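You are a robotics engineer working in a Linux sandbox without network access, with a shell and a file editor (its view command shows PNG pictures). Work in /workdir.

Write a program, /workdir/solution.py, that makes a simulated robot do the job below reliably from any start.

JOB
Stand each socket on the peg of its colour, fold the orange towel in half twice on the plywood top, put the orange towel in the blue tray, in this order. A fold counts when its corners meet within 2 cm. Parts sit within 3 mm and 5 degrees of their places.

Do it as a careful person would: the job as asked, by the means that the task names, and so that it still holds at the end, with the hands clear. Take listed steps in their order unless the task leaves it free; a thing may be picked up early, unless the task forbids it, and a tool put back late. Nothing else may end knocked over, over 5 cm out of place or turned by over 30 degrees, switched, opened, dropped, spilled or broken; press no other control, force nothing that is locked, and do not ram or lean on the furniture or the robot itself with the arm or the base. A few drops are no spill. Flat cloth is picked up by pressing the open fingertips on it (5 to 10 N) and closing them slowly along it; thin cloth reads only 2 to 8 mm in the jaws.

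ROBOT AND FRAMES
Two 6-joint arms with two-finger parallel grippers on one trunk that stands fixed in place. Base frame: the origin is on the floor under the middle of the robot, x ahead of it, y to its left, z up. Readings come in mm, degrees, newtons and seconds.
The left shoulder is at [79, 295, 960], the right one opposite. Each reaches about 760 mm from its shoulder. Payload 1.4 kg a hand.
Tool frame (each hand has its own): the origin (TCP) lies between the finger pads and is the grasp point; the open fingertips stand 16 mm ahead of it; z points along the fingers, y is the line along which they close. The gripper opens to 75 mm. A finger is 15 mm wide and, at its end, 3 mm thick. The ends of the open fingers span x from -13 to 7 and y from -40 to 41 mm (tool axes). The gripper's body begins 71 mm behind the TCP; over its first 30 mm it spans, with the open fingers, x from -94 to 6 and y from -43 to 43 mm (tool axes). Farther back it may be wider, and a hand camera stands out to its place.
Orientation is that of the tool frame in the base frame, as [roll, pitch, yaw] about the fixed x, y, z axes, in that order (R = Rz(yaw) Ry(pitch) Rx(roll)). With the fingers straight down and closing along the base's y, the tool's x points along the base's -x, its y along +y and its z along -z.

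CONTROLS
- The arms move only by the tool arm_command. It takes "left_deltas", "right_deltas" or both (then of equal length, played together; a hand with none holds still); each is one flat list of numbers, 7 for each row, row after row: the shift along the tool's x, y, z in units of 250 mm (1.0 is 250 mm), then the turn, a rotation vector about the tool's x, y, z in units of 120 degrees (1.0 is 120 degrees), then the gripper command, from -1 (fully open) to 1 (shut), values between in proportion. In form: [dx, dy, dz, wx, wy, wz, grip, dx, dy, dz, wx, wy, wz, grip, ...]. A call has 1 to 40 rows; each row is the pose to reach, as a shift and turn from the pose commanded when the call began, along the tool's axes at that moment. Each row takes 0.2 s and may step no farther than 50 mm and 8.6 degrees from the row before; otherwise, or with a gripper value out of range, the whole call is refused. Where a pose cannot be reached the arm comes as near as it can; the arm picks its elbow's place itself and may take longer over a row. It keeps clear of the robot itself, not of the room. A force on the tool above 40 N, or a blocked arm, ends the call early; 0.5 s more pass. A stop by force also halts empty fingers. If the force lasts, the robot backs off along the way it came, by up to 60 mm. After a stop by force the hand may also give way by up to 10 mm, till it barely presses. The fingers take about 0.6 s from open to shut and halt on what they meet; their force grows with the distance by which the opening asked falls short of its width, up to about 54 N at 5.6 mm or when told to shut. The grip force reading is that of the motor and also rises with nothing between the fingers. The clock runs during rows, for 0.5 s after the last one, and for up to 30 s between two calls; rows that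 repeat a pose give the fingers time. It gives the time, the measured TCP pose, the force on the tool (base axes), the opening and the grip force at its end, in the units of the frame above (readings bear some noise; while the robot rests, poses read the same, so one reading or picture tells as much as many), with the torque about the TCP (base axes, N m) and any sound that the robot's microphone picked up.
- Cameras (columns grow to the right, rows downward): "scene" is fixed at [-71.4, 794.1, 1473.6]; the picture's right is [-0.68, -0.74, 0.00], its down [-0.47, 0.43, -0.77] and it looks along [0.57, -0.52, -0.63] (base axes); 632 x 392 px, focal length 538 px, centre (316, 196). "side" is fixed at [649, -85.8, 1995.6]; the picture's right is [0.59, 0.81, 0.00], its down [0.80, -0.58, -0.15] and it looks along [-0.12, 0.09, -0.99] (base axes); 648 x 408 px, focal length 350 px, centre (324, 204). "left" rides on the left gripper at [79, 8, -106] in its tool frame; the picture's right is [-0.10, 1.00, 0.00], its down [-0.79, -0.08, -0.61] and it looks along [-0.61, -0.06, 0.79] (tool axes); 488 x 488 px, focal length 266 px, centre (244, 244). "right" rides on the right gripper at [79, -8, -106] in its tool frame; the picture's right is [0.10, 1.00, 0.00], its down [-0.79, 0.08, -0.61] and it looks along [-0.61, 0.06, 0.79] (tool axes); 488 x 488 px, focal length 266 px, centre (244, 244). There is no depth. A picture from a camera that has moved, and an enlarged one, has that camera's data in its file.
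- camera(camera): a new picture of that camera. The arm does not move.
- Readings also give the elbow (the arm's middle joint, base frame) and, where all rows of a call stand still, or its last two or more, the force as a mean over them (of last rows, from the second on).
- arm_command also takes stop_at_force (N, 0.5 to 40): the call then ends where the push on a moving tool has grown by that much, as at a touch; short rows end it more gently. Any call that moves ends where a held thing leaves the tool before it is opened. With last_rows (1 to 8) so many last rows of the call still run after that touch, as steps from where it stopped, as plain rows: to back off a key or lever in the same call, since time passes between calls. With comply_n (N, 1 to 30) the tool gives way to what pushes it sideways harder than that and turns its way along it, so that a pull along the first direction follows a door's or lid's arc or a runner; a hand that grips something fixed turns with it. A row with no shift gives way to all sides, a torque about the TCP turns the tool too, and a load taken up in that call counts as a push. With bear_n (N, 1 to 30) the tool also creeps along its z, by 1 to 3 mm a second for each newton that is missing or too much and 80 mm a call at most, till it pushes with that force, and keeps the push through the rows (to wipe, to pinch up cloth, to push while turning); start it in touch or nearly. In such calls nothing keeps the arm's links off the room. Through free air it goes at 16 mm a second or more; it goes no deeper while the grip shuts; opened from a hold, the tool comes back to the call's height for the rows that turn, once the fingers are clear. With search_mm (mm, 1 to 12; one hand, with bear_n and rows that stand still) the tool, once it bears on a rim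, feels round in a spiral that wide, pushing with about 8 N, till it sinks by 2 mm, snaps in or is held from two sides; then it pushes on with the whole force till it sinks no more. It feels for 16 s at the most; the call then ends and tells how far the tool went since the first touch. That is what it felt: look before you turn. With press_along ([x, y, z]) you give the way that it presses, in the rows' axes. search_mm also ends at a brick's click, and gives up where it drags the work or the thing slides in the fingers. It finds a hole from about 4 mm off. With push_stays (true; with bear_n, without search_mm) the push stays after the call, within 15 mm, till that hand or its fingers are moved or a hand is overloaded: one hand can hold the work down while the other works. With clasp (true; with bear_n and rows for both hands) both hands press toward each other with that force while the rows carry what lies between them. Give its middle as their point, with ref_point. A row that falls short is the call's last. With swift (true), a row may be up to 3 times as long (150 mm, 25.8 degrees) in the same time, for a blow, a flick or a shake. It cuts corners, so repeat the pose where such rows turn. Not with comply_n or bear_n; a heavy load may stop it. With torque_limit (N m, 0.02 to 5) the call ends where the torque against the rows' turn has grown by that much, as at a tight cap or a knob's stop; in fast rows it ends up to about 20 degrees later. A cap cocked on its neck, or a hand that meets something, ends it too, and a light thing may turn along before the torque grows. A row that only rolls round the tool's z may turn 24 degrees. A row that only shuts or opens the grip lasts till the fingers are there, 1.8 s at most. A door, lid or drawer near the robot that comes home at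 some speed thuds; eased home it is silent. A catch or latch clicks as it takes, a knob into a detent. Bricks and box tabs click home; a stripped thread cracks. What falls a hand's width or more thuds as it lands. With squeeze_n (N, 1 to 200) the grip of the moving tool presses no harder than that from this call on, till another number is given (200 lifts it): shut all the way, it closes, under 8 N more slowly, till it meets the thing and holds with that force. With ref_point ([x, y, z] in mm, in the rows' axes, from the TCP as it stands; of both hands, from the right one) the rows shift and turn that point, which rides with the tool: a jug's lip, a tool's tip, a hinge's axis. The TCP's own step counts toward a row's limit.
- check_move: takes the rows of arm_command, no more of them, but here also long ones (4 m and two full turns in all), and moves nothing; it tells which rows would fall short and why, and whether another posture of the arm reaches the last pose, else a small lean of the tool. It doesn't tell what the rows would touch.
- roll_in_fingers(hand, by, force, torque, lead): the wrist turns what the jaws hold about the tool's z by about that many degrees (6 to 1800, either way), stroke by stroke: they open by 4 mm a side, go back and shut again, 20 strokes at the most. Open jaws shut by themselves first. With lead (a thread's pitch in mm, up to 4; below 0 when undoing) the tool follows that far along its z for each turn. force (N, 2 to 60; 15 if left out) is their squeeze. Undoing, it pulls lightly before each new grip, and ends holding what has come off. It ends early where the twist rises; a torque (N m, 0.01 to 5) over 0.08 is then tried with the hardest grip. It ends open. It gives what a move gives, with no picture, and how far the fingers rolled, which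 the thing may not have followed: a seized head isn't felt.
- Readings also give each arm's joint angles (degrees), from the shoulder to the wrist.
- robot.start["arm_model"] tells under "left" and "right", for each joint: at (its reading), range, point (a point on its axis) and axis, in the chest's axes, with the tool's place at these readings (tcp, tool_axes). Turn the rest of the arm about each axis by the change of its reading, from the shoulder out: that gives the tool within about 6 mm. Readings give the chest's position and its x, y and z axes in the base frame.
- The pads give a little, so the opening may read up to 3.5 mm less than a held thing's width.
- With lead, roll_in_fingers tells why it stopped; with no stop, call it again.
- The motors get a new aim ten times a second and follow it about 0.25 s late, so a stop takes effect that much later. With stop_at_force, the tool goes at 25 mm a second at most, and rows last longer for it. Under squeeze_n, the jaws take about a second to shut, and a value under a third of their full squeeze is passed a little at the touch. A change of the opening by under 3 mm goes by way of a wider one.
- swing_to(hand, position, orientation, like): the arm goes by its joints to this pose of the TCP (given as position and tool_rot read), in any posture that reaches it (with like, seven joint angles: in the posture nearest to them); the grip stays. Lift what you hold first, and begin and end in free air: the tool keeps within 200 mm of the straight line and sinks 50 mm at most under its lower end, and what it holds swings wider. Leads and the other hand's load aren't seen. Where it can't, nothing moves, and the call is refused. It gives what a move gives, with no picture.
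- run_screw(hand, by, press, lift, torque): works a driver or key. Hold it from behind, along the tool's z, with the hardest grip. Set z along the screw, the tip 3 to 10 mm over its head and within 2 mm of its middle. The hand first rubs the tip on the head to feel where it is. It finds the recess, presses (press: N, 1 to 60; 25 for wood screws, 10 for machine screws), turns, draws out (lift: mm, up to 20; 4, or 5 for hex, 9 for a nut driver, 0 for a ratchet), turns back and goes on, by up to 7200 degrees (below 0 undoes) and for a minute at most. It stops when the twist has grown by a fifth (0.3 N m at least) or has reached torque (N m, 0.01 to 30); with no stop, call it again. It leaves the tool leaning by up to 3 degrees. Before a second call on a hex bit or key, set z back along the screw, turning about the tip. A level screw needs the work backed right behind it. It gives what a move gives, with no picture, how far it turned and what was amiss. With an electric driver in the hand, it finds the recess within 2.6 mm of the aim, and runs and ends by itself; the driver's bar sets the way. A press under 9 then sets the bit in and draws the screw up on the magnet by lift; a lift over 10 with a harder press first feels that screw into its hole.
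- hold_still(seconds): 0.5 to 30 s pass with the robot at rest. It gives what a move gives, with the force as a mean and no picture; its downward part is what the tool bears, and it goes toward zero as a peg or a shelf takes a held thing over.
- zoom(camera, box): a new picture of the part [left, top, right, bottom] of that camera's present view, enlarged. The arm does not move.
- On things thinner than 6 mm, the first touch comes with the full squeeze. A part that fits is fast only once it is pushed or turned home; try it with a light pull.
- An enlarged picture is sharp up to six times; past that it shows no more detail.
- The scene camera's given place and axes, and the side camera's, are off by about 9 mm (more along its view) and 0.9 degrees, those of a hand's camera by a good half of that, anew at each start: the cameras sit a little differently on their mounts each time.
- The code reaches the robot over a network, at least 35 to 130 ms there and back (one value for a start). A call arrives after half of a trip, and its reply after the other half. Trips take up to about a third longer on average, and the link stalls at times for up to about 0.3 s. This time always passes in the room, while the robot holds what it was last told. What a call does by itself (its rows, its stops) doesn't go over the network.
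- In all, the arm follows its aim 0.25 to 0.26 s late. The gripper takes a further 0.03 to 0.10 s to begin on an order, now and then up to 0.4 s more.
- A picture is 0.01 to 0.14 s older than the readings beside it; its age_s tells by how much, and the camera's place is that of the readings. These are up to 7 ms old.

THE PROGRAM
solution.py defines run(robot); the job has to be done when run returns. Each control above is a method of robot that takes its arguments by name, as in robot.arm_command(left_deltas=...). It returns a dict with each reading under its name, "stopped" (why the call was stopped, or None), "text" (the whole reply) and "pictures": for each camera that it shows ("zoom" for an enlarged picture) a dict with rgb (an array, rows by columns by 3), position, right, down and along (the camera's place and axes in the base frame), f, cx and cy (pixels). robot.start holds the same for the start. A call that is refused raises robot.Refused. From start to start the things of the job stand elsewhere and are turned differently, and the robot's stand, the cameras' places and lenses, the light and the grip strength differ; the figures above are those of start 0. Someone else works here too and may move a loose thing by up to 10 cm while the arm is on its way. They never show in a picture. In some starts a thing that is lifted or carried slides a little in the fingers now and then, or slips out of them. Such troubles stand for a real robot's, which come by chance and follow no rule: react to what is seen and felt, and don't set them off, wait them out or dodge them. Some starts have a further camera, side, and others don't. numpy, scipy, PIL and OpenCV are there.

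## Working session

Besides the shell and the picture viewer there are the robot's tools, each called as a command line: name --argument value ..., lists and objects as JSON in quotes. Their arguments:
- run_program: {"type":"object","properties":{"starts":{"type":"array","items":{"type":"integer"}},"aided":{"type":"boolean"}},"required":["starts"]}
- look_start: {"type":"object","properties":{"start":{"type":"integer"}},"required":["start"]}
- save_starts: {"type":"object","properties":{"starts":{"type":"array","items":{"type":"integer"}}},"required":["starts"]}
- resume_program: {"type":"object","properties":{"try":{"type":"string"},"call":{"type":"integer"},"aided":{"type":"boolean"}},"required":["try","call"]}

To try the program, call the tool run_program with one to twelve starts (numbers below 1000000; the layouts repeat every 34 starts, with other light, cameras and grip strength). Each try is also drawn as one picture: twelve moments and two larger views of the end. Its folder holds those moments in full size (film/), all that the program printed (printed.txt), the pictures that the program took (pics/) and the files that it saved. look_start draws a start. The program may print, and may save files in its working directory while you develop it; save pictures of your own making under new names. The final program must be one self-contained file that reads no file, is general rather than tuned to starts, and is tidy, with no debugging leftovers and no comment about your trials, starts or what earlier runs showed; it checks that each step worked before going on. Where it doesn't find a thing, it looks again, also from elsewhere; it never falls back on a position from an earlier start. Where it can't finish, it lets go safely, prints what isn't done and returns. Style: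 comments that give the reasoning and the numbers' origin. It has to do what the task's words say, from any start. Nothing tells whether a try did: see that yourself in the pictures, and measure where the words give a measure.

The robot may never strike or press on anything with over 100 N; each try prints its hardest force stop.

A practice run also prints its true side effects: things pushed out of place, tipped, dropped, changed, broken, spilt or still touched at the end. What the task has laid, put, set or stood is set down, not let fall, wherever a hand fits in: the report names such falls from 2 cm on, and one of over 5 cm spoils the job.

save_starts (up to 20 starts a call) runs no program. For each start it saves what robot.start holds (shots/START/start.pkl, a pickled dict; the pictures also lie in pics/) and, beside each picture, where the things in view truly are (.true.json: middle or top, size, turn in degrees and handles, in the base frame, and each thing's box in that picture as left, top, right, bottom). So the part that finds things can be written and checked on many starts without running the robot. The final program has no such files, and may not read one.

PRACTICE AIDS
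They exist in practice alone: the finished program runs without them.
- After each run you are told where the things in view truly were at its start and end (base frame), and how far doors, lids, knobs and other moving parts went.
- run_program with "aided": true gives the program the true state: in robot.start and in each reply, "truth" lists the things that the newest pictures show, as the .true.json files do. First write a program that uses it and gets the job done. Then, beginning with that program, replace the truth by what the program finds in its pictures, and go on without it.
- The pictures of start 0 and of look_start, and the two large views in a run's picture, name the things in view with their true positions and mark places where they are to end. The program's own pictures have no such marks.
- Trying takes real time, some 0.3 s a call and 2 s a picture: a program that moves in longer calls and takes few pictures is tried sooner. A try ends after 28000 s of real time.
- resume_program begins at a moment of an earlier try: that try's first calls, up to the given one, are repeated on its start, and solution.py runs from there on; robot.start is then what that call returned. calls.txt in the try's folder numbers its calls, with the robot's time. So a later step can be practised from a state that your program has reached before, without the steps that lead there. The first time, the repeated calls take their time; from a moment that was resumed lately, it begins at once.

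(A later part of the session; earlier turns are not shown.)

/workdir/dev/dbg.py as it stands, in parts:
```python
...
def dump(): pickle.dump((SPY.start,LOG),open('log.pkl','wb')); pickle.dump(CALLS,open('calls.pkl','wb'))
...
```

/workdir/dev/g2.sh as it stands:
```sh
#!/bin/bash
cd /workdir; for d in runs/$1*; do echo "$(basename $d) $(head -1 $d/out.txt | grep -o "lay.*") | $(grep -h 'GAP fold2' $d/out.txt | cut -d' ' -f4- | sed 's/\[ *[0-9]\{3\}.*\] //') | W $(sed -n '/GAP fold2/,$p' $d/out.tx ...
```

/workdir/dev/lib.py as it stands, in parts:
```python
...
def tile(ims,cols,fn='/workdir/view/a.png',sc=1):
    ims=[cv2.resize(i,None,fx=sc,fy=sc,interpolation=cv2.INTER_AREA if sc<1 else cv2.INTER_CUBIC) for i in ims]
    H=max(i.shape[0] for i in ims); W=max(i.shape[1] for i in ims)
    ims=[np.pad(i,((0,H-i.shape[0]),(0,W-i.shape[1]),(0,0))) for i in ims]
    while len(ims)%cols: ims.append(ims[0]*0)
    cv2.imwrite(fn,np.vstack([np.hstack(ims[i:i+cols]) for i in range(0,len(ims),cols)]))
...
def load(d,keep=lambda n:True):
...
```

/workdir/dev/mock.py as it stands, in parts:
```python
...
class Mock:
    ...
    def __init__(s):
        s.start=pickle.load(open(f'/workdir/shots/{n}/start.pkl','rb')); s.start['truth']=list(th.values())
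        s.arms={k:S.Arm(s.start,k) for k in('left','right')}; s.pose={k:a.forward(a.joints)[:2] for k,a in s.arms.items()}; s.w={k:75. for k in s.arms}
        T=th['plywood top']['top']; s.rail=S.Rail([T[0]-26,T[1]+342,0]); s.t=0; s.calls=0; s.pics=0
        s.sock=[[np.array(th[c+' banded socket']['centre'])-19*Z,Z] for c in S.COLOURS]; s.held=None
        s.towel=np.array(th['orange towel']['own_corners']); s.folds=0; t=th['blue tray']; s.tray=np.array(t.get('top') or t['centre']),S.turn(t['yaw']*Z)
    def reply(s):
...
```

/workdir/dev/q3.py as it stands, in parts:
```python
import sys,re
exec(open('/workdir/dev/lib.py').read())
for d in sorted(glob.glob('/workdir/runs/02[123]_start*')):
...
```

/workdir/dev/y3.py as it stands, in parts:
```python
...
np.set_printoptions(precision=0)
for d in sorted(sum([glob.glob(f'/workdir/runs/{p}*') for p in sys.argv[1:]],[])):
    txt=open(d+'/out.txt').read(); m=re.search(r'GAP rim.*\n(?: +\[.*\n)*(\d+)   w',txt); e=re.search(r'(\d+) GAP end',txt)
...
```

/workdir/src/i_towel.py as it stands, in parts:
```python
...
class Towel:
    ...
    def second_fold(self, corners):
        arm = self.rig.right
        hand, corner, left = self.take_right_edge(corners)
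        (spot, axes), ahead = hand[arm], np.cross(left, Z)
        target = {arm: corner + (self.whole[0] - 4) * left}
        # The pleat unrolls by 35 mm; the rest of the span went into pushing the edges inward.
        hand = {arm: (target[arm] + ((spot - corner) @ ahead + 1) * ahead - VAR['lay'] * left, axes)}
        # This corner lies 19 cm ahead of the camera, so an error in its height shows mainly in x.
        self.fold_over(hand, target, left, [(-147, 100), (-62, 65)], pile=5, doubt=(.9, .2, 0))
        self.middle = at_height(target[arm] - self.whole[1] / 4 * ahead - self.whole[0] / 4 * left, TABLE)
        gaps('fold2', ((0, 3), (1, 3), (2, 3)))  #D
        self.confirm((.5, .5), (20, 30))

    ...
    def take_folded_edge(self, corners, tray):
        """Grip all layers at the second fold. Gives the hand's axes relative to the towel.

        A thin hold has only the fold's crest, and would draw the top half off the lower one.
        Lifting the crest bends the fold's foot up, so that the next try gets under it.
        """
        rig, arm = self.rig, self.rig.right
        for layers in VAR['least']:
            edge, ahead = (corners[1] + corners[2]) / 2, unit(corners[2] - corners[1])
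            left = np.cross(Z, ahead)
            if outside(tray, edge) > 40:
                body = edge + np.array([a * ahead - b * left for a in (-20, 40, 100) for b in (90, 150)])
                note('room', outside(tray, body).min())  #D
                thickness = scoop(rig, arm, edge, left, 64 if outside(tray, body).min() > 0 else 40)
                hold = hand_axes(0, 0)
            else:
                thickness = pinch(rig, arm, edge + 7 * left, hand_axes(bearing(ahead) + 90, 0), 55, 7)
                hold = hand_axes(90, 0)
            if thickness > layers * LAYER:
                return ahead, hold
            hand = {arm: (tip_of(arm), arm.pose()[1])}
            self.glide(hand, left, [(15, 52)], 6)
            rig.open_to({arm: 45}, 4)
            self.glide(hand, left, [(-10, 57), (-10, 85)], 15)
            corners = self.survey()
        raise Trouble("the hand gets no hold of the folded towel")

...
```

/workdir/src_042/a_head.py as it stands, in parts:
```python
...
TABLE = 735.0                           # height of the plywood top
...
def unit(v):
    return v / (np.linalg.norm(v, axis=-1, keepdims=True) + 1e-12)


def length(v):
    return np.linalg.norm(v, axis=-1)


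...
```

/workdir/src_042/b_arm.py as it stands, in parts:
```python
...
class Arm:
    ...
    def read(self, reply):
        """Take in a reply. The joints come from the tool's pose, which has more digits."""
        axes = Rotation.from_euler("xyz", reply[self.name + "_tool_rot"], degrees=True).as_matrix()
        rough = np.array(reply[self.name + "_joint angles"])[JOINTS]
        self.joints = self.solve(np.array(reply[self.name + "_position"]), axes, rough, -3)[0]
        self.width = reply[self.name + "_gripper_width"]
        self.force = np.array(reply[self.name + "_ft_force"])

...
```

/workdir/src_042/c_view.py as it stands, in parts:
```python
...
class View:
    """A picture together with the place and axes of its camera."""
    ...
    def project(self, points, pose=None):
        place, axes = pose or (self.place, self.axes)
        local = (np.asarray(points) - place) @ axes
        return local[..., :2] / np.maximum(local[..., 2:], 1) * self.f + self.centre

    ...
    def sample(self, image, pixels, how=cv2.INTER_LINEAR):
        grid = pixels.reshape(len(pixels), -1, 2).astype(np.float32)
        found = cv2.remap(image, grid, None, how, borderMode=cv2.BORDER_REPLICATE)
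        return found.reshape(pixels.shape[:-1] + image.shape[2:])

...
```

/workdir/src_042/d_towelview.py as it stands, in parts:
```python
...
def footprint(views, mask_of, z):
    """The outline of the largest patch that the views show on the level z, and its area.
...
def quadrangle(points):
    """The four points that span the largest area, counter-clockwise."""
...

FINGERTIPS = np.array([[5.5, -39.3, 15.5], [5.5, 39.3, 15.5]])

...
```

run_program --starts '[257,258,259,260,261,262,263,264,265,266,267,268]' --aided true

```text
start 257: the program ran to its end; ended at 426 s after 292 calls; force stops 0; side effects: none; picture: runs/071_start257/film.png
truly, at the start (base frame, mm): orange banded socket middle [301.0, 406.0, 754.0], turned 25.0 degrees; purple banded socket middle [318.0, 279.0, 754.0], turned 147.0 degrees; yellow banded socket middle [340.0, 511.0, 754.0], turned -141.0 degrees; green banded socket middle [345.0, 337.0, 754.0], turned -17.0 degrees; blue banded socket middle [282.0, 189.0, 754.0], turned -131.0 degrees; red banded socket middle [276.0, 352.0, 754.0], turned 159.0 degrees; white banded socket middle [368.0, 222.0, 754.0], turned 152.0 degrees; orange towel middle [430.0, -35.0, 736.0], its own corners [[250.0, 129.0, 736.0], [295.0, -238.0, 736.0], [610.0, -200.0, 736.0], [564.0, 167.0, 736.0]], 99% lying open; plywood top top [480.0, -20.0, 735.0], turned -90.0 degrees; blue tray top [478.0, -423.0, 739.0], turned -86.0 degrees; socket set leaflet middle [621.0, 391.0, 868.0], turned -92.0 degrees
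truly, at the end (base frame, mm): orange banded socket middle [453.0, 429.0, 766.0], turned 0.0 degrees; purple banded socket middle [455.0, 394.0, 766.0], turned 165.0 degrees; yellow banded socket middle [454.0, 359.0, 766.0], turned -169.0 degrees; green banded socket middle [455.0, 322.0, 766.0], turned -22.0 degrees; blue banded socket middle [454.0, 284.0, 766.0], turned -112.0 degrees; red banded socket middle [454.0, 245.0, 766.0], turned 121.0 degrees; white banded socket middle [454.0, 202.0, 766.0], turned 154.0 degrees; orange towel middle [478.0, -426.0, 743.0], its own corners [[547.0, -338.0, 741.0], [550.0, -328.0, 743.0], [550.0, -330.0, 746.0], [548.0, -339.0, 740.0]], 27% lying open; plywood top top [480.0, -20.0, 735.0], turned -90.0 degrees; blue tray top [478.0, -423.0, 739.0], turned -86.0 degrees; blue tray middle [478.0, -423.0, 750.0], turned -86.0 degrees; socket set leaflet middle [621.0, 391.0, 868.0], turned -92.0 degrees

start 258: the program ran to its end; ended at 458 s after 300 calls; force stops 0; side effects: none; picture: runs/071_start258/film.png
truly, at the start (base frame, mm): orange banded socket middle [276.0, 151.0, 754.0], turned -7.0 degrees; purple banded socket middle [359.0, 266.0, 754.0], turned 20.0 degrees; yellow banded socket middle [256.0, 216.0, 754.0], turned -163.0 degrees; green banded socket middle [484.0, 496.0, 754.0], turned -32.0 degrees; blue banded socket middle [330.0, 210.0, 754.0], turned -117.0 degrees; red banded socket middle [339.0, 362.0, 754.0], turned 150.0 degrees; white banded socket middle [276.0, 372.0, 754.0], turned 169.0 degrees; orange towel middle [430.0, -35.0, 736.0], its own corners [[250.0, 129.0, 736.0], [295.0, -238.0, 736.0], [610.0, -200.0, 736.0], [564.0, 168.0, 736.0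]], 99% lying open; plywood top top [480.0, -20.0, 735.0], turned -90.0 degrees; blue tray top [484.0, -432.0, 739.0], turned -82.0 degrees; socket set leaflet middle [634.0, 385.0, 868.0], turned -90.0 degrees; blue tray middle [484.0, -432.0, 750.0], turned -82.0 degrees
truly, at the end (base frame, mm): orange banded socket middle [453.0, 430.0, 766.0], turned 45.0 degrees; purple banded socket middle [454.0, 395.0, 766.0], turned 41.0 degrees; yellow banded socket middle [454.0, 359.0, 766.0], turned -131.0 degrees; green banded socket middle [454.0, 322.0, 766.0], turned -53.0 degrees; blue banded socket middle [454.0, 285.0, 766.0], turned -101.0 degrees; red banded socket middle [454.0, 245.0, 766.0], turned 129.0 degrees; white banded socket middle [454.0, 202.0, 766.0], turned 117.0 degrees; orange towel middle [480.0, -432.0, 743.0], its own corners [[540.0, -335.0, 741.0], [544.0, -331.0, 742.0], [544.0, -331.0, 744.0], [542.0, -337.0, 740.0]], 26% lying open; plywood top top [480.0, -20.0, 735.0], turned -90.0 degrees; blue tray top [484.0, -432.0, 739.0], turned -82.0 degrees; blue tray middle [484.0, -432.0, 750.0], turned -82.0 degrees; socket set leaflet middle [634.0, 385.0, 868.0], turned -90.0 degrees

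start 259: the program ran to its end; ended at 392 s after 255 calls; force stops 0; side effects: none; picture: runs/071_start259/film.png
truly, at the start (base frame, mm): orange banded socket middle [457.0, 336.0, 754.0], turned -82.0 degrees; purple banded socket middle [360.0, 496.0, 754.0], turned 116.0 degrees; yellow banded socket middle [373.0, 261.0, 754.0], turned -10.0 degrees; green banded socket middle [429.0, 522.0, 754.0], turned 172.0 degrees; blue banded socket middle [376.0, 372.0, 754.0], turned 98.0 degrees; red banded socket middle [371.0, 314.0, 754.0], turned 92.0 degrees; white banded socket middle [534.0, 548.0, 754.0], turned 127.0 degrees; orange towel middle [530.0, 15.0, 736.0], its own corners [[350.0, 179.0, 736.0], [395.0, -188.0, 736.0], [710.0, -150.0, 736.0], [664.0, 217.0, 736.0]], 99% lying open; plywood top top [580.0, 30.0, 735.0], turned -90.0 degrees; blue tray top [579.0, -394.0, 739.0], turned -95.0 degrees
truly, at the end (base frame, mm): orange banded socket middle [554.0, 479.0, 766.0], turned -65.0 degrees; purple banded socket middle [554.0, 445.0, 766.0], turned 96.0 degrees; yellow banded socket middle [553.0, 409.0, 766.0], turned 11.0 degrees; green banded socket middle [554.0, 372.0, 766.0], turned 151.0 degrees; blue banded socket middle [554.0, 335.0, 766.0], turned 90.0 degrees; red banded socket middle [554.0, 295.0, 766.0], turned 86.0 degrees; white banded socket middle [553.0, 252.0, 766.0], turned 94.0 degrees; orange towel middle [574.0, -383.0, 743.0], its own corners [[664.0, -313.0, 741.0], [665.0, -305.0, 742.0], [662.0, -305.0, 750.0], [666.0, -315.0, 740.0]], 26% lying open; plywood top top [580.0, 30.0, 735.0], turned -90.0 degrees; blue tray top [579.0, -394.0, 739.0], turned -95.0 degrees; blue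 tray middle [579.0, -394.0, 750.0], turned -95.0 degrees

start 260: the program ran to its end; ended at 460 s after 304 calls; force stops 0; side effects: none; picture: runs/071_start260/film.png
truly, at the start (base frame, mm): orange banded socket middle [360.0, 418.0, 754.0], turned -12.0 degrees; purple banded socket middle [284.0, 426.0, 754.0], turned -123.0 degrees; yellow banded socket middle [320.0, 167.0, 754.0], turned -56.0 degrees; green banded socket middle [367.0, 337.0, 754.0], turned 7.0 degrees; blue banded socket middle [351.0, 284.0, 754.0], turned -12.0 degrees; red banded socket middle [380.0, 140.0, 754.0], turned 143.0 degrees; white banded socket middle [397.0, 505.0, 754.0], turned -53.0 degrees; orange towel middle [480.0, -85.0, 736.0], its own corners [[300.0, 79.0, 736.0], [345.0, -288.0, 736.0], [660.0, -250.0, 736.0], [614.0, 117.0, 736.0]], 99% lying open; plywood top top [530.0, -70.0, 735.0], turned -90.0 degrees; blue tray top [445.0, -459.0, 739.0], turned -101.0 degrees; socket set leaflet middle [666.0, 337.0, 868.0], turned -92.0 degrees
truly, at the end (base frame, mm): orange banded socket middle [504.0, 379.0, 766.0], turned -23.0 degrees; purple banded socket middle [505.0, 344.0, 766.0], turned -167.0 degrees; yellow banded socket middle [504.0, 308.0, 766.0], turned -28.0 degrees; green banded socket middle [503.0, 272.0, 766.0], turned -4.0 degrees; blue banded socket middle [504.0, 234.0, 766.0], turned -16.0 degrees; red banded socket middle [504.0, 195.0, 766.0], turned 158.0 degrees; white banded socket middle [503.0, 153.0, 766.0], turned -102.0 degrees; orange towel middle [441.0, -466.0, 743.0], its own corners [[528.0, -397.0, 741.0], [533.0, -386.0, 742.0], [531.0, -387.0, 747.0], [531.0, -399.0, 740.0]],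 26% lying open; plywood top top [530.0, -70.0, 735.0], turned -90.0 degrees; blue tray top [445.0, -459.0, 739.0], turned -101.0 degrees; blue tray middle [445.0, -459.0, 750.0], turned -101.0 degrees; socket set leaflet middle [666.0, 337.0, 868.0], turned -92.0 degrees

start 261: the program ran to its end; ended at 409 s after 265 calls; force stops 0; side effects: none; picture: runs/071_start261/film.png
truly, at the start (base frame, mm): orange banded socket middle [321.0, 343.0, 754.0], turned 9.0 degrees; purple banded socket middle [307.0, 287.0, 754.0], turned 124.0 degrees; yellow banded socket middle [396.0, 384.0, 754.0], turned -16.0 degrees; green banded socket middle [351.0, 423.0, 754.0], turned 169.0 degrees; blue banded socket middle [328.0, 227.0, 754.0], turned 157.0 degrees; red banded socket middle [385.0, 302.0, 754.0], turned 92.0 degrees; white banded socket middle [485.0, 611.0, 754.0], turned 161.0 degrees; orange towel middle [480.0, 15.0, 736.0], its own corners [[300.0, 179.0, 736.0], [345.0, -188.0, 736.0], [660.0, -150.0, 736.0], [614.0, 217.0, 736.0]], 99% lying open; plywood top top [530.0, 30.0, 735.0], turned -90.0 degrees; blue tray top [512.0, -394.0, 739.0], turned -85.0 degrees; socket set leaflet middle [667.0, 441.0, 868.0], turned -91.0 degrees
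truly, at the end (base frame, mm): orange banded socket middle [504.0, 480.0, 766.0], turned 20.0 degrees; purple banded socket middle [505.0, 445.0, 766.0], turned 144.0 degrees; yellow banded socket middle [503.0, 409.0, 766.0], turned -16.0 degrees; green banded socket middle [504.0, 371.0, 766.0], turned 155.0 degrees; blue banded socket middle [504.0, 334.0, 766.0], turned 177.0 degrees; red banded socket middle [504.0, 295.0, 766.0], turned 91.0 degrees; white banded socket middle [504.0, 253.0, 766.0], turned 118.0 degrees; orange towel middle [496.0, -390.0, 743.0], its own corners [[568.0, -302.0, 741.0], [572.0, -297.0, 743.0], [571.0, -298.0, 745.0], [571.0, -304.0, 740.0]], 27% lying open; plywood top top [530.0, 30.0, 735.0], turned -90.0 degrees; blue tray top [512.0, -394.0, 739.0], turned -85.0 degrees; blue tray middle [512.0, -394.0, 750.0], turned -85.0 degrees; socket set leaflet middle [667.0, 441.0, 868.0], turned -91.0 degrees

start 262: the program ran to its end; ended at 393 s after 258 calls; force stops 0; side effects: none; picture: runs/071_start262/film.png
truly, at the start (base frame, mm): orange banded socket middle [402.0, 138.0, 754.0], turned 116.0 degrees; purple banded socket middle [471.0, 224.0, 754.0], turned 153.0 degrees; yellow banded socket middle [448.0, 375.0, 754.0], turned 123.0 degrees; green banded socket middle [477.0, 164.0, 754.0], turned 11.0 degrees; blue banded socket middle [358.0, 266.0, 754.0], turned 155.0 degrees; red banded socket middle [433.0, 313.0, 754.0], turned 51.0 degrees; white banded socket middle [447.0, 466.0, 754.0], turned 58.0 degrees; orange towel middle [530.0, -85.0, 736.0], its own corners [[350.0, 79.0, 736.0], [395.0, -288.0, 736.0], [710.0, -250.0, 736.0], [664.0, 117.0, 736.0]],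 99% lying open; plywood top top [580.0, -70.0, 735.0], turned -90.0 degrees; blue tray top [513.0, -465.0, 739.0], turned -76.0 degrees; socket set leaflet middle [719.0, 338.0, 868.0], turned -90.0 degrees
truly, at the end (base frame, mm): orange banded socket middle [554.0, 379.0, 766.0], turned 142.0 degrees; purple banded socket middle [554.0, 344.0, 766.0], turned 169.0 degrees; yellow banded socket middle [554.0, 309.0, 766.0], turned 113.0 degrees; green banded socket middle [553.0, 272.0, 766.0], turned 27.0 degrees; blue banded socket middle [554.0, 234.0, 766.0], turned 155.0 degrees; red banded socket middle [554.0, 195.0, 766.0], turned 38.0 degrees; white banded socket middle [553.0, 152.0, 766.0], turned 18.0 degrees; orange towel middle [507.0, -468.0, 743.0], its own corners [[552.0, -363.0, 741.0], [558.0, -359.0, 743.0], [557.0, -361.0, 745.0], [553.0, -364.0, 740.0]], 27% lying open; plywood top top [580.0, -70.0, 735.0], turned -90.0 degrees; blue tray top [513.0, -465.0, 739.0], turned -76.0 degrees; blue tray middle [513.0, -465.0, 750.0], turned -76.0 degrees

start 263: the program ran to its end; ended at 532 s after 350 calls; force stops 0; side effects: none; picture: runs/071_start263/film.png
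truly, at the start (base frame, mm): orange banded socket middle [402.0, 518.0, 754.0], turned 111.0 degrees; purple banded socket middle [375.0, 378.0, 754.0], turned 75.0 degrees; yellow banded socket middle [303.0, 423.0, 754.0], turned 161.0 degrees; green banded socket middle [298.0, 259.0, 754.0], turned -71.0 degrees; blue banded socket middle [247.0, 471.0, 754.0], turned 93.0 degrees; red banded socket middle [350.0, 286.0, 754.0], turned -24.0 degrees; white banded socket middle [356.0, 444.0, 754.0], turned 65.0 degrees; orange towel middle [430.0, 15.0, 736.0], its own corners [[250.0, 179.0, 736.0], [295.0, -188.0, 736.0], [610.0, -150.0, 736.0], [564.0, 217.0, 736.0]], 99% lying open; plywood top top [480.0, 30.0, 735.0], turned -90.0 degrees; blue tray top [503.0, -333.0, 739.0], turned -96.0 degrees; socket set leaflet middle [634.0, 435.0, 868.0], turned -90.0 degrees
truly, at the end (base frame, mm): orange banded socket middle [454.0, 479.0, 766.0], turned 102.0 degrees; purple banded socket middle [454.0, 445.0, 766.0], turned 82.0 degrees; yellow banded socket middle [454.0, 409.0, 766.0], turned 151.0 degrees; green banded socket middle [454.0, 373.0, 766.0], turned -56.0 degrees; blue banded socket middle [454.0, 333.0, 766.0], turned 38.0 degrees; red banded socket middle [455.0, 294.0, 766.0], turned -61.0 degrees; white banded socket middle [454.0, 252.0, 766.0], turned 5.0 degrees; orange towel middle [492.0, -337.0, 743.0], its own corners [[575.0, -256.0, 741.0], [577.0, -253.0, 743.0], [576.0, -255.0, 746.0], [577.0, -259.0, 740.0]], 26% lying open; plywood top top [480.0, 30.0, 735.0], turned -90.0 degrees; blue tray top [503.0, -333.0, 739.0], turned -96.0 degrees; blue tray middle [503.0, -333.0, 750.0], turned -96.0 degrees; socket set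 leaflet middle [634.0, 435.0, 868.0], turned -90.0 degrees

start 264: the program ran to its end; ended at 397 s after 252 calls; force stops 0; side effects: none; picture: runs/071_start264/film.png
truly, at the start (base frame, mm): orange banded socket middle [466.0, 400.0, 754.0], turned 17.0 degrees; purple banded socket middle [465.0, 341.0, 754.0], turned -66.0 degrees; yellow banded socket middle [484.0, 136.0, 754.0], turned 27.0 degrees; green banded socket middle [464.0, 262.0, 754.0], turned -100.0 degrees; blue banded socket middle [394.0, 346.0, 754.0], turned -134.0 degrees; red banded socket middle [369.0, 239.0, 754.0], turned -68.0 degrees; white banded socket middle [419.0, 163.0, 754.0], turned 169.0 degrees; orange towel middle [530.0, -85.0, 736.0], its own corners [[350.0, 79.0, 736.0], [395.0, -288.0, 736.0], [710.0, -250.0, 736.0], [664.0, 118.0, 736.0]], 99% lying open; plywood top top [580.0, -70.0, 735.0], turned -90.0 degrees; blue tray top [597.0, -482.0, 739.0], turned -100.0 degrees; socket set leaflet middle [693.0, 339.0, 868.0], turned -91.0 degrees
truly, at the end (base frame, mm): orange banded socket middle [554.0, 379.0, 766.0], turned 12.0 degrees; purple banded socket middle [553.0, 345.0, 766.0], turned -66.0 degrees; yellow banded socket middle [554.0, 308.0, 766.0], turned 49.0 degrees; green banded socket middle [555.0, 271.0, 766.0], turned -98.0 degrees; blue banded socket middle [554.0, 235.0, 766.0], turned -151.0 degrees; red banded socket middle [554.0, 195.0, 766.0], turned -68.0 degrees; white banded socket middle [553.0, 152.0, 766.0], turned 173.0 degrees; orange towel middle [590.0, -480.0, 743.0], its own corners [[688.0, -418.0, 741.0], [688.0, -412.0, 742.0], [688.0, -414.0, 746.0], [688.0, -421.0, 740.0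]], 26% lying open; plywood top top [580.0, -70.0, 735.0], turned -90.0 degrees; blue tray top [597.0, -482.0, 739.0], turned -100.0 degrees; blue tray middle [597.0, -482.0, 750.0], turned -100.0 degrees; socket set leaflet middle [693.0, 339.0, 868.0], turned -91.0 degrees

start 265: the program ran to its end; ended at 405 s after 267 calls; force stops 0; side effects: none; picture: runs/071_start265/film.png
truly, at the start (base frame, mm): orange banded socket middle [468.0, 282.0, 754.0], turned 112.0 degrees; purple banded socket middle [522.0, 275.0, 754.0], turned -173.0 degrees; yellow banded socket middle [428.0, 337.0, 754.0], turned -18.0 degrees; green banded socket middle [490.0, 374.0, 754.0], turned -42.0 degrees; blue banded socket middle [450.0, 111.0, 754.0], turned -122.0 degrees; red banded socket middle [494.0, 224.0, 754.0], turned -171.0 degrees; white banded socket middle [462.0, 170.0, 754.0], turned 84.0 degrees; orange towel middle [580.0, -85.0, 736.0], its own corners [[400.0, 79.0, 736.0], [445.0, -288.0, 736.0], [760.0, -250.0, 736.0], [714.0, 118.0, 736.0]], 99% lying open; plywood top top [630.0, -70.0, 735.0], turned -90.0 degrees; blue tray top [556.0, -473.0, 739.0], turned -73.0 degrees
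truly, at the end (base frame, mm): orange banded socket middle [604.0, 379.0, 766.0], turned 122.0 degrees; purple banded socket middle [603.0, 345.0, 766.0], turned -165.0 degrees; yellow banded socket middle [603.0, 310.0, 766.0], turned -23.0 degrees; green banded socket middle [605.0, 272.0, 766.0], turned -55.0 degrees; blue banded socket middle [604.0, 235.0, 766.0], turned -100.0 degrees; red banded socket middle [605.0, 195.0, 766.0], turned -166.0 degrees; white banded socket middle [604.0, 152.0, 766.0], turned 88.0 degrees; orange towel middle [555.0, -472.0, 743.0], its own corners [[607.0, -370.0, 741.0], [612.0, -367.0, 742.0], [609.0, -367.0, 744.0], [611.0, -372.0, 740.0]], 26% lying open; plywood top top [630.0, -70.0, 735.0], turned -90.0 degrees; blue tray top [556.0, -473.0, 739.0], turned -73.0 degrees; blue tray middle [556.0, -473.0, 750.0], turned -73.0 degrees

start 266: the program ran to its end; ended at 454 s after 282 calls; force stops 0; side effects: none; picture: runs/071_start266/film.png
truly, at the start (base frame, mm): orange banded socket middle [432.0, 196.0, 754.0], turned -112.0 degrees; purple banded socket middle [391.0, 138.0, 754.0], turned -68.0 degrees; yellow banded socket middle [402.0, 242.0, 754.0], turned 148.0 degrees; green banded socket middle [479.0, 302.0, 754.0], turned 87.0 degrees; blue banded socket middle [423.0, 310.0, 754.0], turned -104.0 degrees; red banded socket middle [444.0, 125.0, 754.0], turned -11.0 degrees; white banded socket middle [368.0, 352.0, 754.0], turned -45.0 degrees; orange towel middle [530.0, -135.0, 736.0], its own corners [[350.0, 29.0, 736.0], [394.0, -338.0, 736.0], [710.0, -300.0, 736.0], [664.0, 67.0, 736.0]], 99% lying open; plywood top top [580.0, -120.0, 735.0], turned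 -90.0 degrees; blue tray top [536.0, -493.0, 739.0], turned -83.0 degrees
truly, at the end (base frame, mm): orange banded socket middle [555.0, 329.0, 766.0], turned -94.0 degrees; purple banded socket middle [555.0, 294.0, 766.0], turned -42.0 degrees; yellow banded socket middle [555.0, 259.0, 766.0], turned 152.0 degrees; green banded socket middle [554.0, 222.0, 766.0], turned 77.0 degrees; blue banded socket middle [554.0, 185.0, 766.0], turned -119.0 degrees; red banded socket middle [554.0, 145.0, 766.0], turned -2.0 degrees; white banded socket middle [554.0, 102.0, 766.0], turned -76.0 degrees; orange towel middle [539.0, -497.0, 743.0], its own corners [[606.0, -408.0, 741.0], [611.0, -397.0, 741.0], [610.0, -398.0, 745.0], [608.0, -410.0, 740.0]], 26% lying open; plywood top top [580.0, -120.0, 735.0], turned -90.0 degrees; blue tray top [536.0, -493.0, 739.0], turned -83.0 degrees; blue tray middle [536.0, -493.0, 750.0], turned -83.0 degrees

start 267: the program ran to its end; ended at 395 s after 293 calls; force stops 0; side effects: none; picture: runs/071_start267/film.png
truly, at the start (base frame, mm): orange banded socket middle [321.0, 479.0, 754.0], turned -12.0 degrees; purple banded socket middle [266.0, 457.0, 754.0], turned 174.0 degrees; yellow banded socket middle [284.0, 237.0, 754.0], turned -36.0 degrees; green banded socket middle [417.0, 496.0, 754.0], turned 84.0 degrees; blue banded socket middle [259.0, 366.0, 754.0], turned -110.0 degrees; red banded socket middle [343.0, 184.0, 754.0], turned 171.0 degrees; white banded socket middle [278.0, 180.0, 754.0], turned -150.0 degrees; orange towel middle [430.0, -35.0, 736.0], its own corners [[250.0, 129.0, 736.0], [295.0, -238.0, 736.0], [610.0, -200.0, 736.0], [564.0, 167.0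, 736.0]], 99% lying open; plywood top top [480.0, -20.0, 735.0], turned -90.0 degrees; blue tray top [504.0, -396.0, 739.0], turned -87.0 degrees; socket set leaflet middle [614.0, 394.0, 868.0], turned -91.0 degrees
truly, at the end (base frame, mm): orange banded socket middle [453.0, 429.0, 766.0], turned -28.0 degrees; purple banded socket middle [454.0, 395.0, 766.0], turned 120.0 degrees; yellow banded socket middle [453.0, 359.0, 766.0], turned -12.0 degrees; green banded socket middle [454.0, 323.0, 766.0], turned 58.0 degrees; blue banded socket middle [454.0, 284.0, 766.0], turned -131.0 degrees; red banded socket middle [454.0, 245.0, 766.0], turned -175.0 degrees; white banded socket middle [454.0, 202.0, 766.0], turned -134.0 degrees; orange towel middle [500.0, -395.0, 743.0], its own corners [[566.0, -302.0, 741.0], [568.0, -296.0, 742.0], [567.0, -296.0, 745.0], [568.0, -304.0, 740.0]], 26% lying open; plywood top top [480.0, -20.0, 735.0], turned -90.0 degrees; blue tray top [504.0, -396.0, 739.0], turned -87.0 degrees; blue tray middle [504.0, -396.0, 750.0], turned -87.0 degrees; socket set leaflet middle [614.0, 394.0, 868.0], turned -91.0 degrees

start 268: the program ran to its end; ended at 429 s after 258 calls; force stops 0; side effects: none; picture: runs/071_start268/film.png
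truly, at the start (base frame, mm): orange banded socket middle [518.0, 356.0, 754.0], turned 124.0 degrees; purple banded socket middle [478.0, 170.0, 754.0], turned -9.0 degrees; yellow banded socket middle [392.0, 391.0, 754.0], turned 153.0 degrees; green banded socket middle [468.0, 113.0, 754.0], turned 100.0 degrees; blue banded socket middle [544.0, 290.0, 754.0], turned -159.0 degrees; red banded socket middle [513.0, 500.0, 754.0], turned -94.0 degrees; white banded socket middle [475.0, 297.0, 754.0], turned -9.0 degrees; orange towel middle [580.0, -85.0, 736.0], its own corners [[400.0, 79.0, 736.0], [445.0, -288.0, 736.0], [760.0, -250.0, 736.0], [714.0, 117.0, 736.0]], 99% lying open; plywood top top [630.0, -70.0, 735.0], turned -90.0 degrees; blue tray top [672.0, -467.0, 739.0], turned -77.0 degrees
truly, at the end (base frame, mm): orange banded socket middle [604.0, 379.0, 766.0], turned 125.0 degrees; purple banded socket middle [603.0, 345.0, 766.0], turned 12.0 degrees; yellow banded socket middle [603.0, 309.0, 766.0], turned 138.0 degrees; green banded socket middle [604.0, 272.0, 766.0], turned 115.0 degrees; blue banded socket middle [604.0, 235.0, 766.0], turned -164.0 degrees; red banded socket middle [604.0, 195.0, 766.0], turned -119.0 degrees; white banded socket middle [604.0, 152.0, 766.0], turned -24.0 degrees; orange towel middle [648.0, -461.0, 743.0], its own corners [[722.0, -370.0, 741.0], [721.0, -369.0, 743.0], [720.0, -369.0, 745.0], [726.0, -375.0, 740.0]], 26% lying open; plywood top top [630.0, -70.0, 735.0], turned -90.0 degrees; blue tray top [672.0, -467.0, 739.0], turned -77.0 degrees
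```

```bash
cd /workdir && bash dev/g2.sh 071
```

```text
071_start257 lay': 26} | [-2 1 1] [-1 15 0] [ 1 11 6] 0.26 756.0 | W 3.1 3.5 3.5 | [-1 1 1] [ 2 11 3] [2 9 6] 0.27 757.0 The job is done. 
071_start258 lay': 22} | [-3 2 1] [ 0 14 0] [ 0 13 4] 0.26 754.0 | W 3.3 3.6 4.0 | [-2 2 1] [2 6 2] [2 6 4] 0.26 757.0 The job is done. 
071_start259 lay': 30} | [-4 3 1] [-7 17 1] [-10 14 12] 0.26 755.0 | W 4.8 | [-2 2 1] [-1 10 2] [-4 10 10] 0.26 757.0 The job is done. 
071_start260 lay': 26} | [-4 2 1] [-3 16 0] [-3 12 6] 0.27 760.0 | W 3.3 3.6 3.3 | [-3 2 1] [ 2 13 2] [ 0 12 7] 0.26 758.0 The job is done. 
071_start261 lay': 22} | [-4 1 1] [-3 18 0] [-1 13 5] 0.27 758.0 | W 5.3 | [-3 2 1] [1 7 3] [0 6 5] 0.27 757.0 The job is done. 
071_start262 lay': 30} | [-1 1 1] [4 9 2] [5 3 6] 0.26 754.0 | W 5.1 | [-1 1 1] [5 5 3] [4 3 5] 0.27 756.0 The job is done. 
071_start263 lay': 26} | [-3 3 1] [-3 7 3] [-2 5 10] 0.26 757.0 | W 6.1 | [-2 3 1] [0 6 3] [-1 4 6] 0.26 757.0 Setback: the red socket has slipped from the fingers. Setback: the red socket lies on its side. Setback: the red socket lies on its side. Setback: the red socket lies on its side. The job is done. 
071_start264 lay': 22} | [-1 2 1] [-3 21 0] [-1 15 7] 0.26 755.0 | W 3.7 | [0 3 1] [0 9 2] [0 7 6] 0.26 757.0 The job is done. 
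071_start265 lay': 30} | [-4 4 1] [ 0 11 2] [-3 10 4] 0.26 753.0 | W 3.6 | [-4 2 1] [1 5 2] [-2 5 4] 0.26 756.0 The job is done. 
071_start266 lay': 26} | [-2 3 1] [ 1 15 0] [ 2 10 6] 0.26 757.0 | W 3.0 3.2 3.5 | [-2 2 1] [ 3 13 1] [ 2 12 5] 0.26 759.0 The job is done. 
071_start267 lay': 22} | [-4 3 1] [-3 16 0] [-2 13 5] 0.26 753.0 | W 3.4 | [-2 2 1] [0 8 2] [-1 8 5] 0.26 756.0 The job is done. 
071_start268 lay': 30} | [-5 5 1] [-6 7 2] [-5 3 5] 0.26 754.0 | W 5.9 | [-4 5 1] [-5 6 3] [-6 6 5] 0.26 757.0 The job is done. 
```

```bash
cd /workdir && cat dev/lib.py | head -40; sed -n 1,60p src/c_view.py
```

```text
import glob,pickle,json,os
exec(''.join(open(f).read() for f in sorted(glob.glob('/workdir/src/[a-y]_*.py'))))
np.set_printoptions(precision=2,suppress=True,linewidth=200)
def truth(n):
    th={}
    for f in glob.glob(f'/workdir/shots/{n%34}/pics/*.true.json'):
        for t in json.load(open(f))['things']: th[t['name']]=t
    return th
def tile(ims,cols,fn='/workdir/view/a.png',sc=1):
    ims=[cv2.resize(i,None,fx=sc,fy=sc,interpolation=cv2.INTER_AREA if sc<1 else cv2.INTER_CUBIC) for i in ims]
    H=max(i.shape[0] for i in ims); W=max(i.shape[1] for i in ims)
    ims=[np.pad(i,((0,H-i.shape[0]),(0,W-i.shape[1]),(0,0))) for i in ims]
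    while len(ims)%cols: ims.append(ims[0]*0)
    cv2.imwrite(fn,np.vstack([np.hstack(ims[i:i+cols]) for i in range(0,len(ims),cols)]))
def bgr(v): return np.ascontiguousarray(v.rgb[:,:,::-1].astype(np.uint8))
def dot(im,u,c=(0,255,0),r=1):
    for p in np.reshape(u,(-1,2)):
        if np.abs(p).max()<5000: cv2.circle(im,(int(round(p[0])),int(round(p[1]))),r,c,-1)
def oldviews(d):
    out=[]
    for t,r,c in pickle.load(open(d+'/log.pkl','rb')):
        if t.startswith('move'): last=r; cmd=c
        elif t in('cam','zoom'):
            for k,p in r['pictures'].items():
                if k!='zoom': h=k
                v=View(p); v.reading=last; v.cmd=cmd; v.hand=h; v.zoom=k=='zoom'; out.append(v)
    return out
def load(d,keep=lambda n:True):
    start,L=pickle.load(open(glob.glob(f'/workdir/runs/{d}/log.pkl')[0],'rb'))
    arms={n:Arm(start,n) for n in('left','right')}; out=[]
    for l in L:
        if not keep(l['n']): continue
        a=arms.get(l['arm'])
        if a: a.joints,a.way=l['joints'],l['way']; a.set_errors(np.r_[l['errors'],0][:13])
        v=View(l['picture'],a); v.l=l; v.n=l['n']; out.append(v)
    return start,arms,out
# ---------------------------------------------------------------- pictures

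class View:
    """A picture together with the place and axes of its camera."""

    def __init__(self, picture, arm=None):
        self.rgb = cv2.GaussianBlur(picture["rgb"].astype(np.float32), (0, 0), 0.7)
        self.hsv = cv2.cvtColor(self.rgb / 255, cv2.COLOR_RGB2HSV)
        self.f = picture["f"]
        self.centre = np.array([picture["cx"], picture["cy"]]) - 0.5   # of pixel middles
        self.size = np.array(self.rgb.shape[1::-1])
        self.place = np.array(picture["position"], float)
        self.axes = np.array([picture[k] for k in ("right", "down", "along")], float).T
        self.arm = arm
        if arm:
            self.joints, self.way = arm.joints.copy(), arm.way.copy()
            self.update()

    def update(self):
        """Place a hand camera by the arm's present calibration."""
        self.place, self.axes = self.arm.camera(self.joints, self.way)

    def project(self, points, pose=None):
        place, axes = pose or (self.place, self.axes)
        local = (np.asarray(points) - place) @ axes
        return local[..., :2] / np.maximum(local[..., 2:], 1) * self.f + self.centre

    def ray(self, pixels):
        flat = (np.asarray(pixels, float) - self.centre) / self.f
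        return np.concatenate([flat, np.ones(flat.shape[:-1] + (1,))], -1) @ self.axes.T

    def cast(self, pixels, z):
        """Where the pixels' rays meet the level z."""
        ray = self.ray(pixels)
        return self.place + ray * (z - self.place[2]) / np.minimum(ray[..., 2:], -1e-3)

    def shows(self, pixels, margin=2):
        return ((pixels > margin) & (pixels < self.size - 1 - margin)).all(-1)

    def sample(self, image, pixels, how=cv2.INTER_LINEAR):
        grid = pixels.reshape(len(pixels), -1, 2).astype(np.float32)
        found = cv2.remap(image, grid, None, how, borderMode=cv2.BORDER_REPLICATE)
        return found.reshape(pixels.shape[:-1] + image.shape[2:])

    def likeness(self, colour):
        """From 0 to 1 for each pixel: how well it matches a band's or label's colour."""
        hue, saturation, value = cv2.split(self.hsv)
        if colour == "white":
            return np.clip((.3 - saturation) / .08, 0, 1) * np.clip((value - .3) / .1, 0, 1)
        middle, spread, least = HUE[colour]
        return (np.clip(2.5 - 2 * np.abs(wrap(hue - middle)) / spread, 0, 1)
                * np.clip(.5 + (saturation - least) / .12, 0, 1) * np.clip((value - .1) / .06, 0, 1))

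    def edges(self, points, along, outward, tint, reach):
        """Find a model's edges to a fraction of a pixel.

        Across each projected edge point, look within `reach` pixels for the steepest
        outward fall of the colour `tint`. Gives pixels, their normals, and which count.
        """
        pixels = self.project(points)
```

```bash
cd /workdir && sed -i "s/for layers in VAR\['least'\]:/for layers in 3.3, 4.5, 1.5, 1.5:/; s/VAR\['lay'\]/31/" src/i_towel.py && cat > dev/g3.py <<'E'
exec(open('/workdir/dev/lib.py').read())
import sys
ims=[]; D=[]
for d in sorted(sum([glob.glob(f'/workdir/runs/{p}*') for p in ('049','05[0-9]','06[1-9]','070','071','022')],[])):
    L=pickle.load(open(d+'/log.pkl','rb'))[1]; l=L[-1]; del L
    v=View(l['picture']); v.place,v.axes=l['place'],l['axes']; c=np.array(l['truth']['orange towel']['own_corners'])
    D.append((d[14:],v,c))
    q=quadrangle(footprint([v],cloth_mask,TABLE+2)[0]); q=np.roll(q,-np.argmax(q@(Y-X)),0)
    a=unit(q[3]-q[0]); lft=np.cross(Z,a)
    g=q[3]-np.arange(-10,170,.75)[:,None,None]*a-np.arange(-10,60,.75)[None,:,None]*lft
    im=v.sample(v.rgb,v.project(g),cv2.INTER_CUBIC); r=np.log(im.sum(-1)+1); r=np.clip(128+(r-np.median(r[30:200,30:]))*600,0,255).astype(np.uint8)
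    im=np.ascontiguousarray(np.dstack([r]*3)); gap=length(c[:,None]-c).max()
    cv2.putText(im,f"{d[14:17]} {gap:.0f}",(18,232),0,.5,(0,255,255),1); ims.append(im)
pickle.dump(D,open('/tmp/ends.pkl','wb')); tile(ims,16)
E
python dev/g3.py
```

```text
(no output)
```

View /workdir/view/a.png

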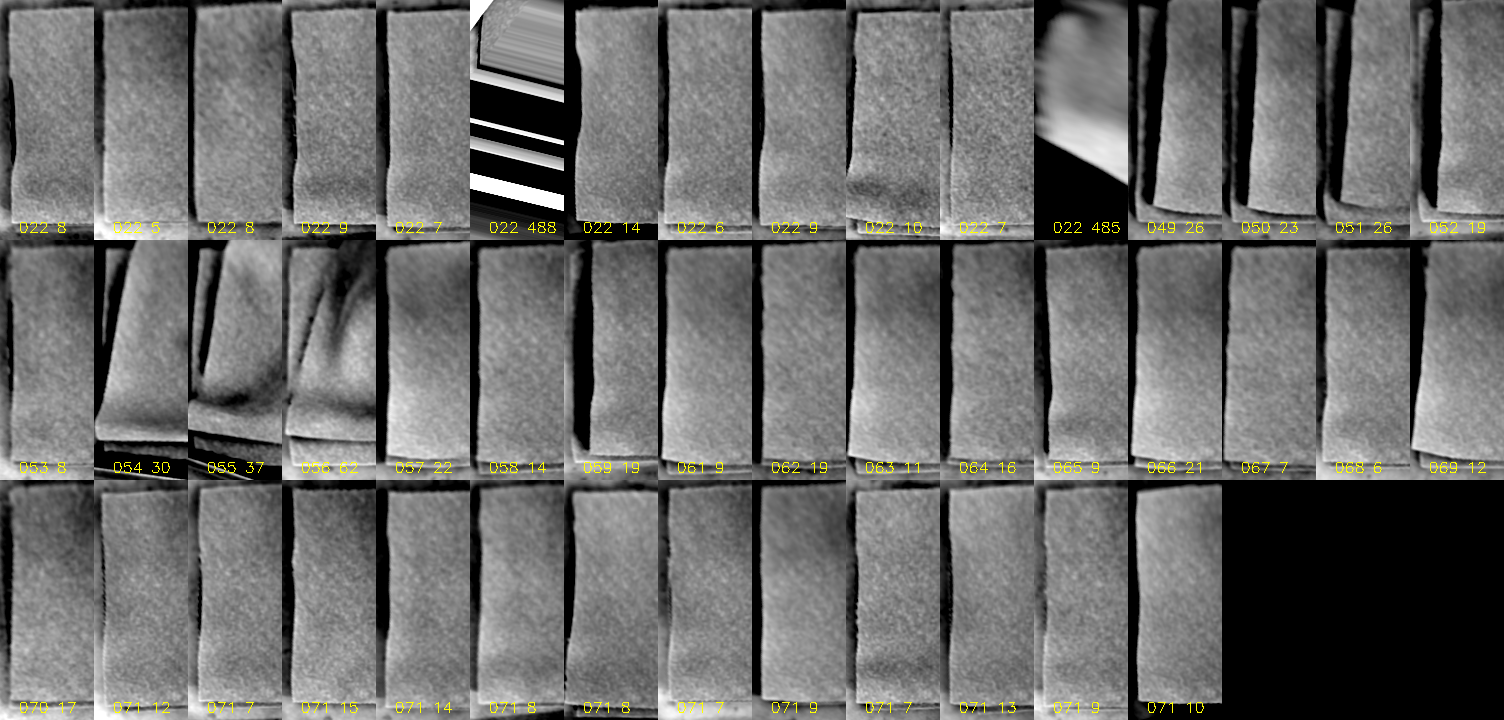

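```bash
cd /workdir && python - <<'E'
s=open('src/d_towelview.py').read()
s=s.replace('''FINGERTIPS = np.array(''','''def shortfall(view, corners):
    """How far the folded towel's top half ends short of the lower one, by the open corner.

    Its edge throws a shadow whose border is a tenth brighter within 4 mm; creases are softer.
    """
    depths, inward = np.arange(6., 60), unit(np.cross(corners[3] - corners[0], Z))
    points = np.linspace(corners[3], corners[0], 60)[4:24, None] + depths[:, None] * inward
    light = np.log1p(view.sample(view.rgb.sum(-1), view.project(points)))
    rise = np.median(light[:, 4:] - light[:, :-4], 0)
    note('  rise', rise.max(), depths[rise.argmax() + 2])  #D
    return depths[rise.argmax() + 2] if rise.max() > .1 else 0


FINGERTIPS = np.array(''',1)
open('src/d_towelview.py','w').write(s)
E
cat > dev/g4.py <<'E'
exec(open('/workdir/dev/lib.py').read())
from PIL import Image
def note(t,a,b): global N; N=(round(float(a),2),int(b))
def go(v):
    o=footprint([v],cloth_mask,TABLE+2)[0]
    if o is None: return None
    q=quadrangle(o); q=np.roll(q,-np.argmax(q@(Y-X)),0); shortfall(v,q); return N
print([(d[:3],int(length(c[0]-c[2])),go(v)) for d,v,c in pickle.load(open('/tmp/ends.pkl','rb'))])
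R=[]
for d in sorted(sum([glob.glob(f'/workdir/runs/{p}*') for p in ('02[34589]','04[12]')],[])):
    f=sorted(glob.glob(d+'/pics/*right*.json'))[-1]; j=json.load(open(f)); j['rgb']=np.array(Image.open(f[:-4]+'png').convert('RGB'))
    R.append((go(View(j)),d[-3:]))
print(sorted(R)[::-1][:14],len(R))
E
python dev/g4.py
```

```text
[('022', 3, (0.01, 24)), ('022', 4, (0.01, 10)), ('022', 5, (0.02, 18)), ('022', 5, (0.01, 25)), ('022', 6, (0.01, 26)), ('022', 487, (0.01, 8)), ('022', 9, (0.01, 26)), ('022', 5, (0.01, 22)), ('022', 6, (0.01, 24)), ('022', 9, (0.02, 24)), ('022', 4, (0.01, 12)), ('022', 485, (0.01, 8)), ('049', 26, (0.31, 17)), ('050', 23, (0.35, 15)), ('051', 26, (0.3, 16)), ('052', 18, (0.43, 13)), ('053', 8, (0.01, 25)), ('054', 29, (0.14, 8)), ('055', 37, (0.21, 10)), ('056', 61, (0.06, 36)), ('057', 7, (0.01, 23)), ('058', 13, (0.01, 24)), ('059', 18, (0.4, 11)), ('061', 8, (0.01, 25)), ('062', 6, (0.01, 27)), ('063', 10, (0.01, 25)), ('064', 5, (0.01, 29)), ('065', 8, (0.01, 26)), ('066', 8, (0.01, 25)), ('067', 5, (0.01, 25)), ('068', 5, (0.01, 24)), ('069', 10, (0.01, 28)), ('070', 5, (0.01, 12)), ('071', 9, (0.01, 19)), ('071', 6, (0.01, 10)), ('071', 12, (0.01, 26)), ('071', 12, (0.01, 27)), ('071', 6, (0.01, 25)), ('071', 6, (0.01, 24)), ('071', 5, (0.01, 26)), ('071', 6, (0.01, 25)), ('071', 4, (0.01, 25)), ('071', 11, (0.01, 11)), ('071', 7, (0.01, 23)), ('071', 4, (0.01, 24))]
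[((0.3, 13), '298'), ((0.28, 8), '229'), ((0.2, 16), '293'), ((0.03, 19), '247'), ((0.02, 35), '296'), ((0.02, 35), '209'), ((0.02, 28), '249'), ((0.02, 27), '252'), ((0.02, 27), '219'), ((0.02, 26), '281'), ((0.02, 26), '232'), ((0.02, 25), '228'), ((0.02, 24), '213'), ((0.02, 24), '200')] 83
```

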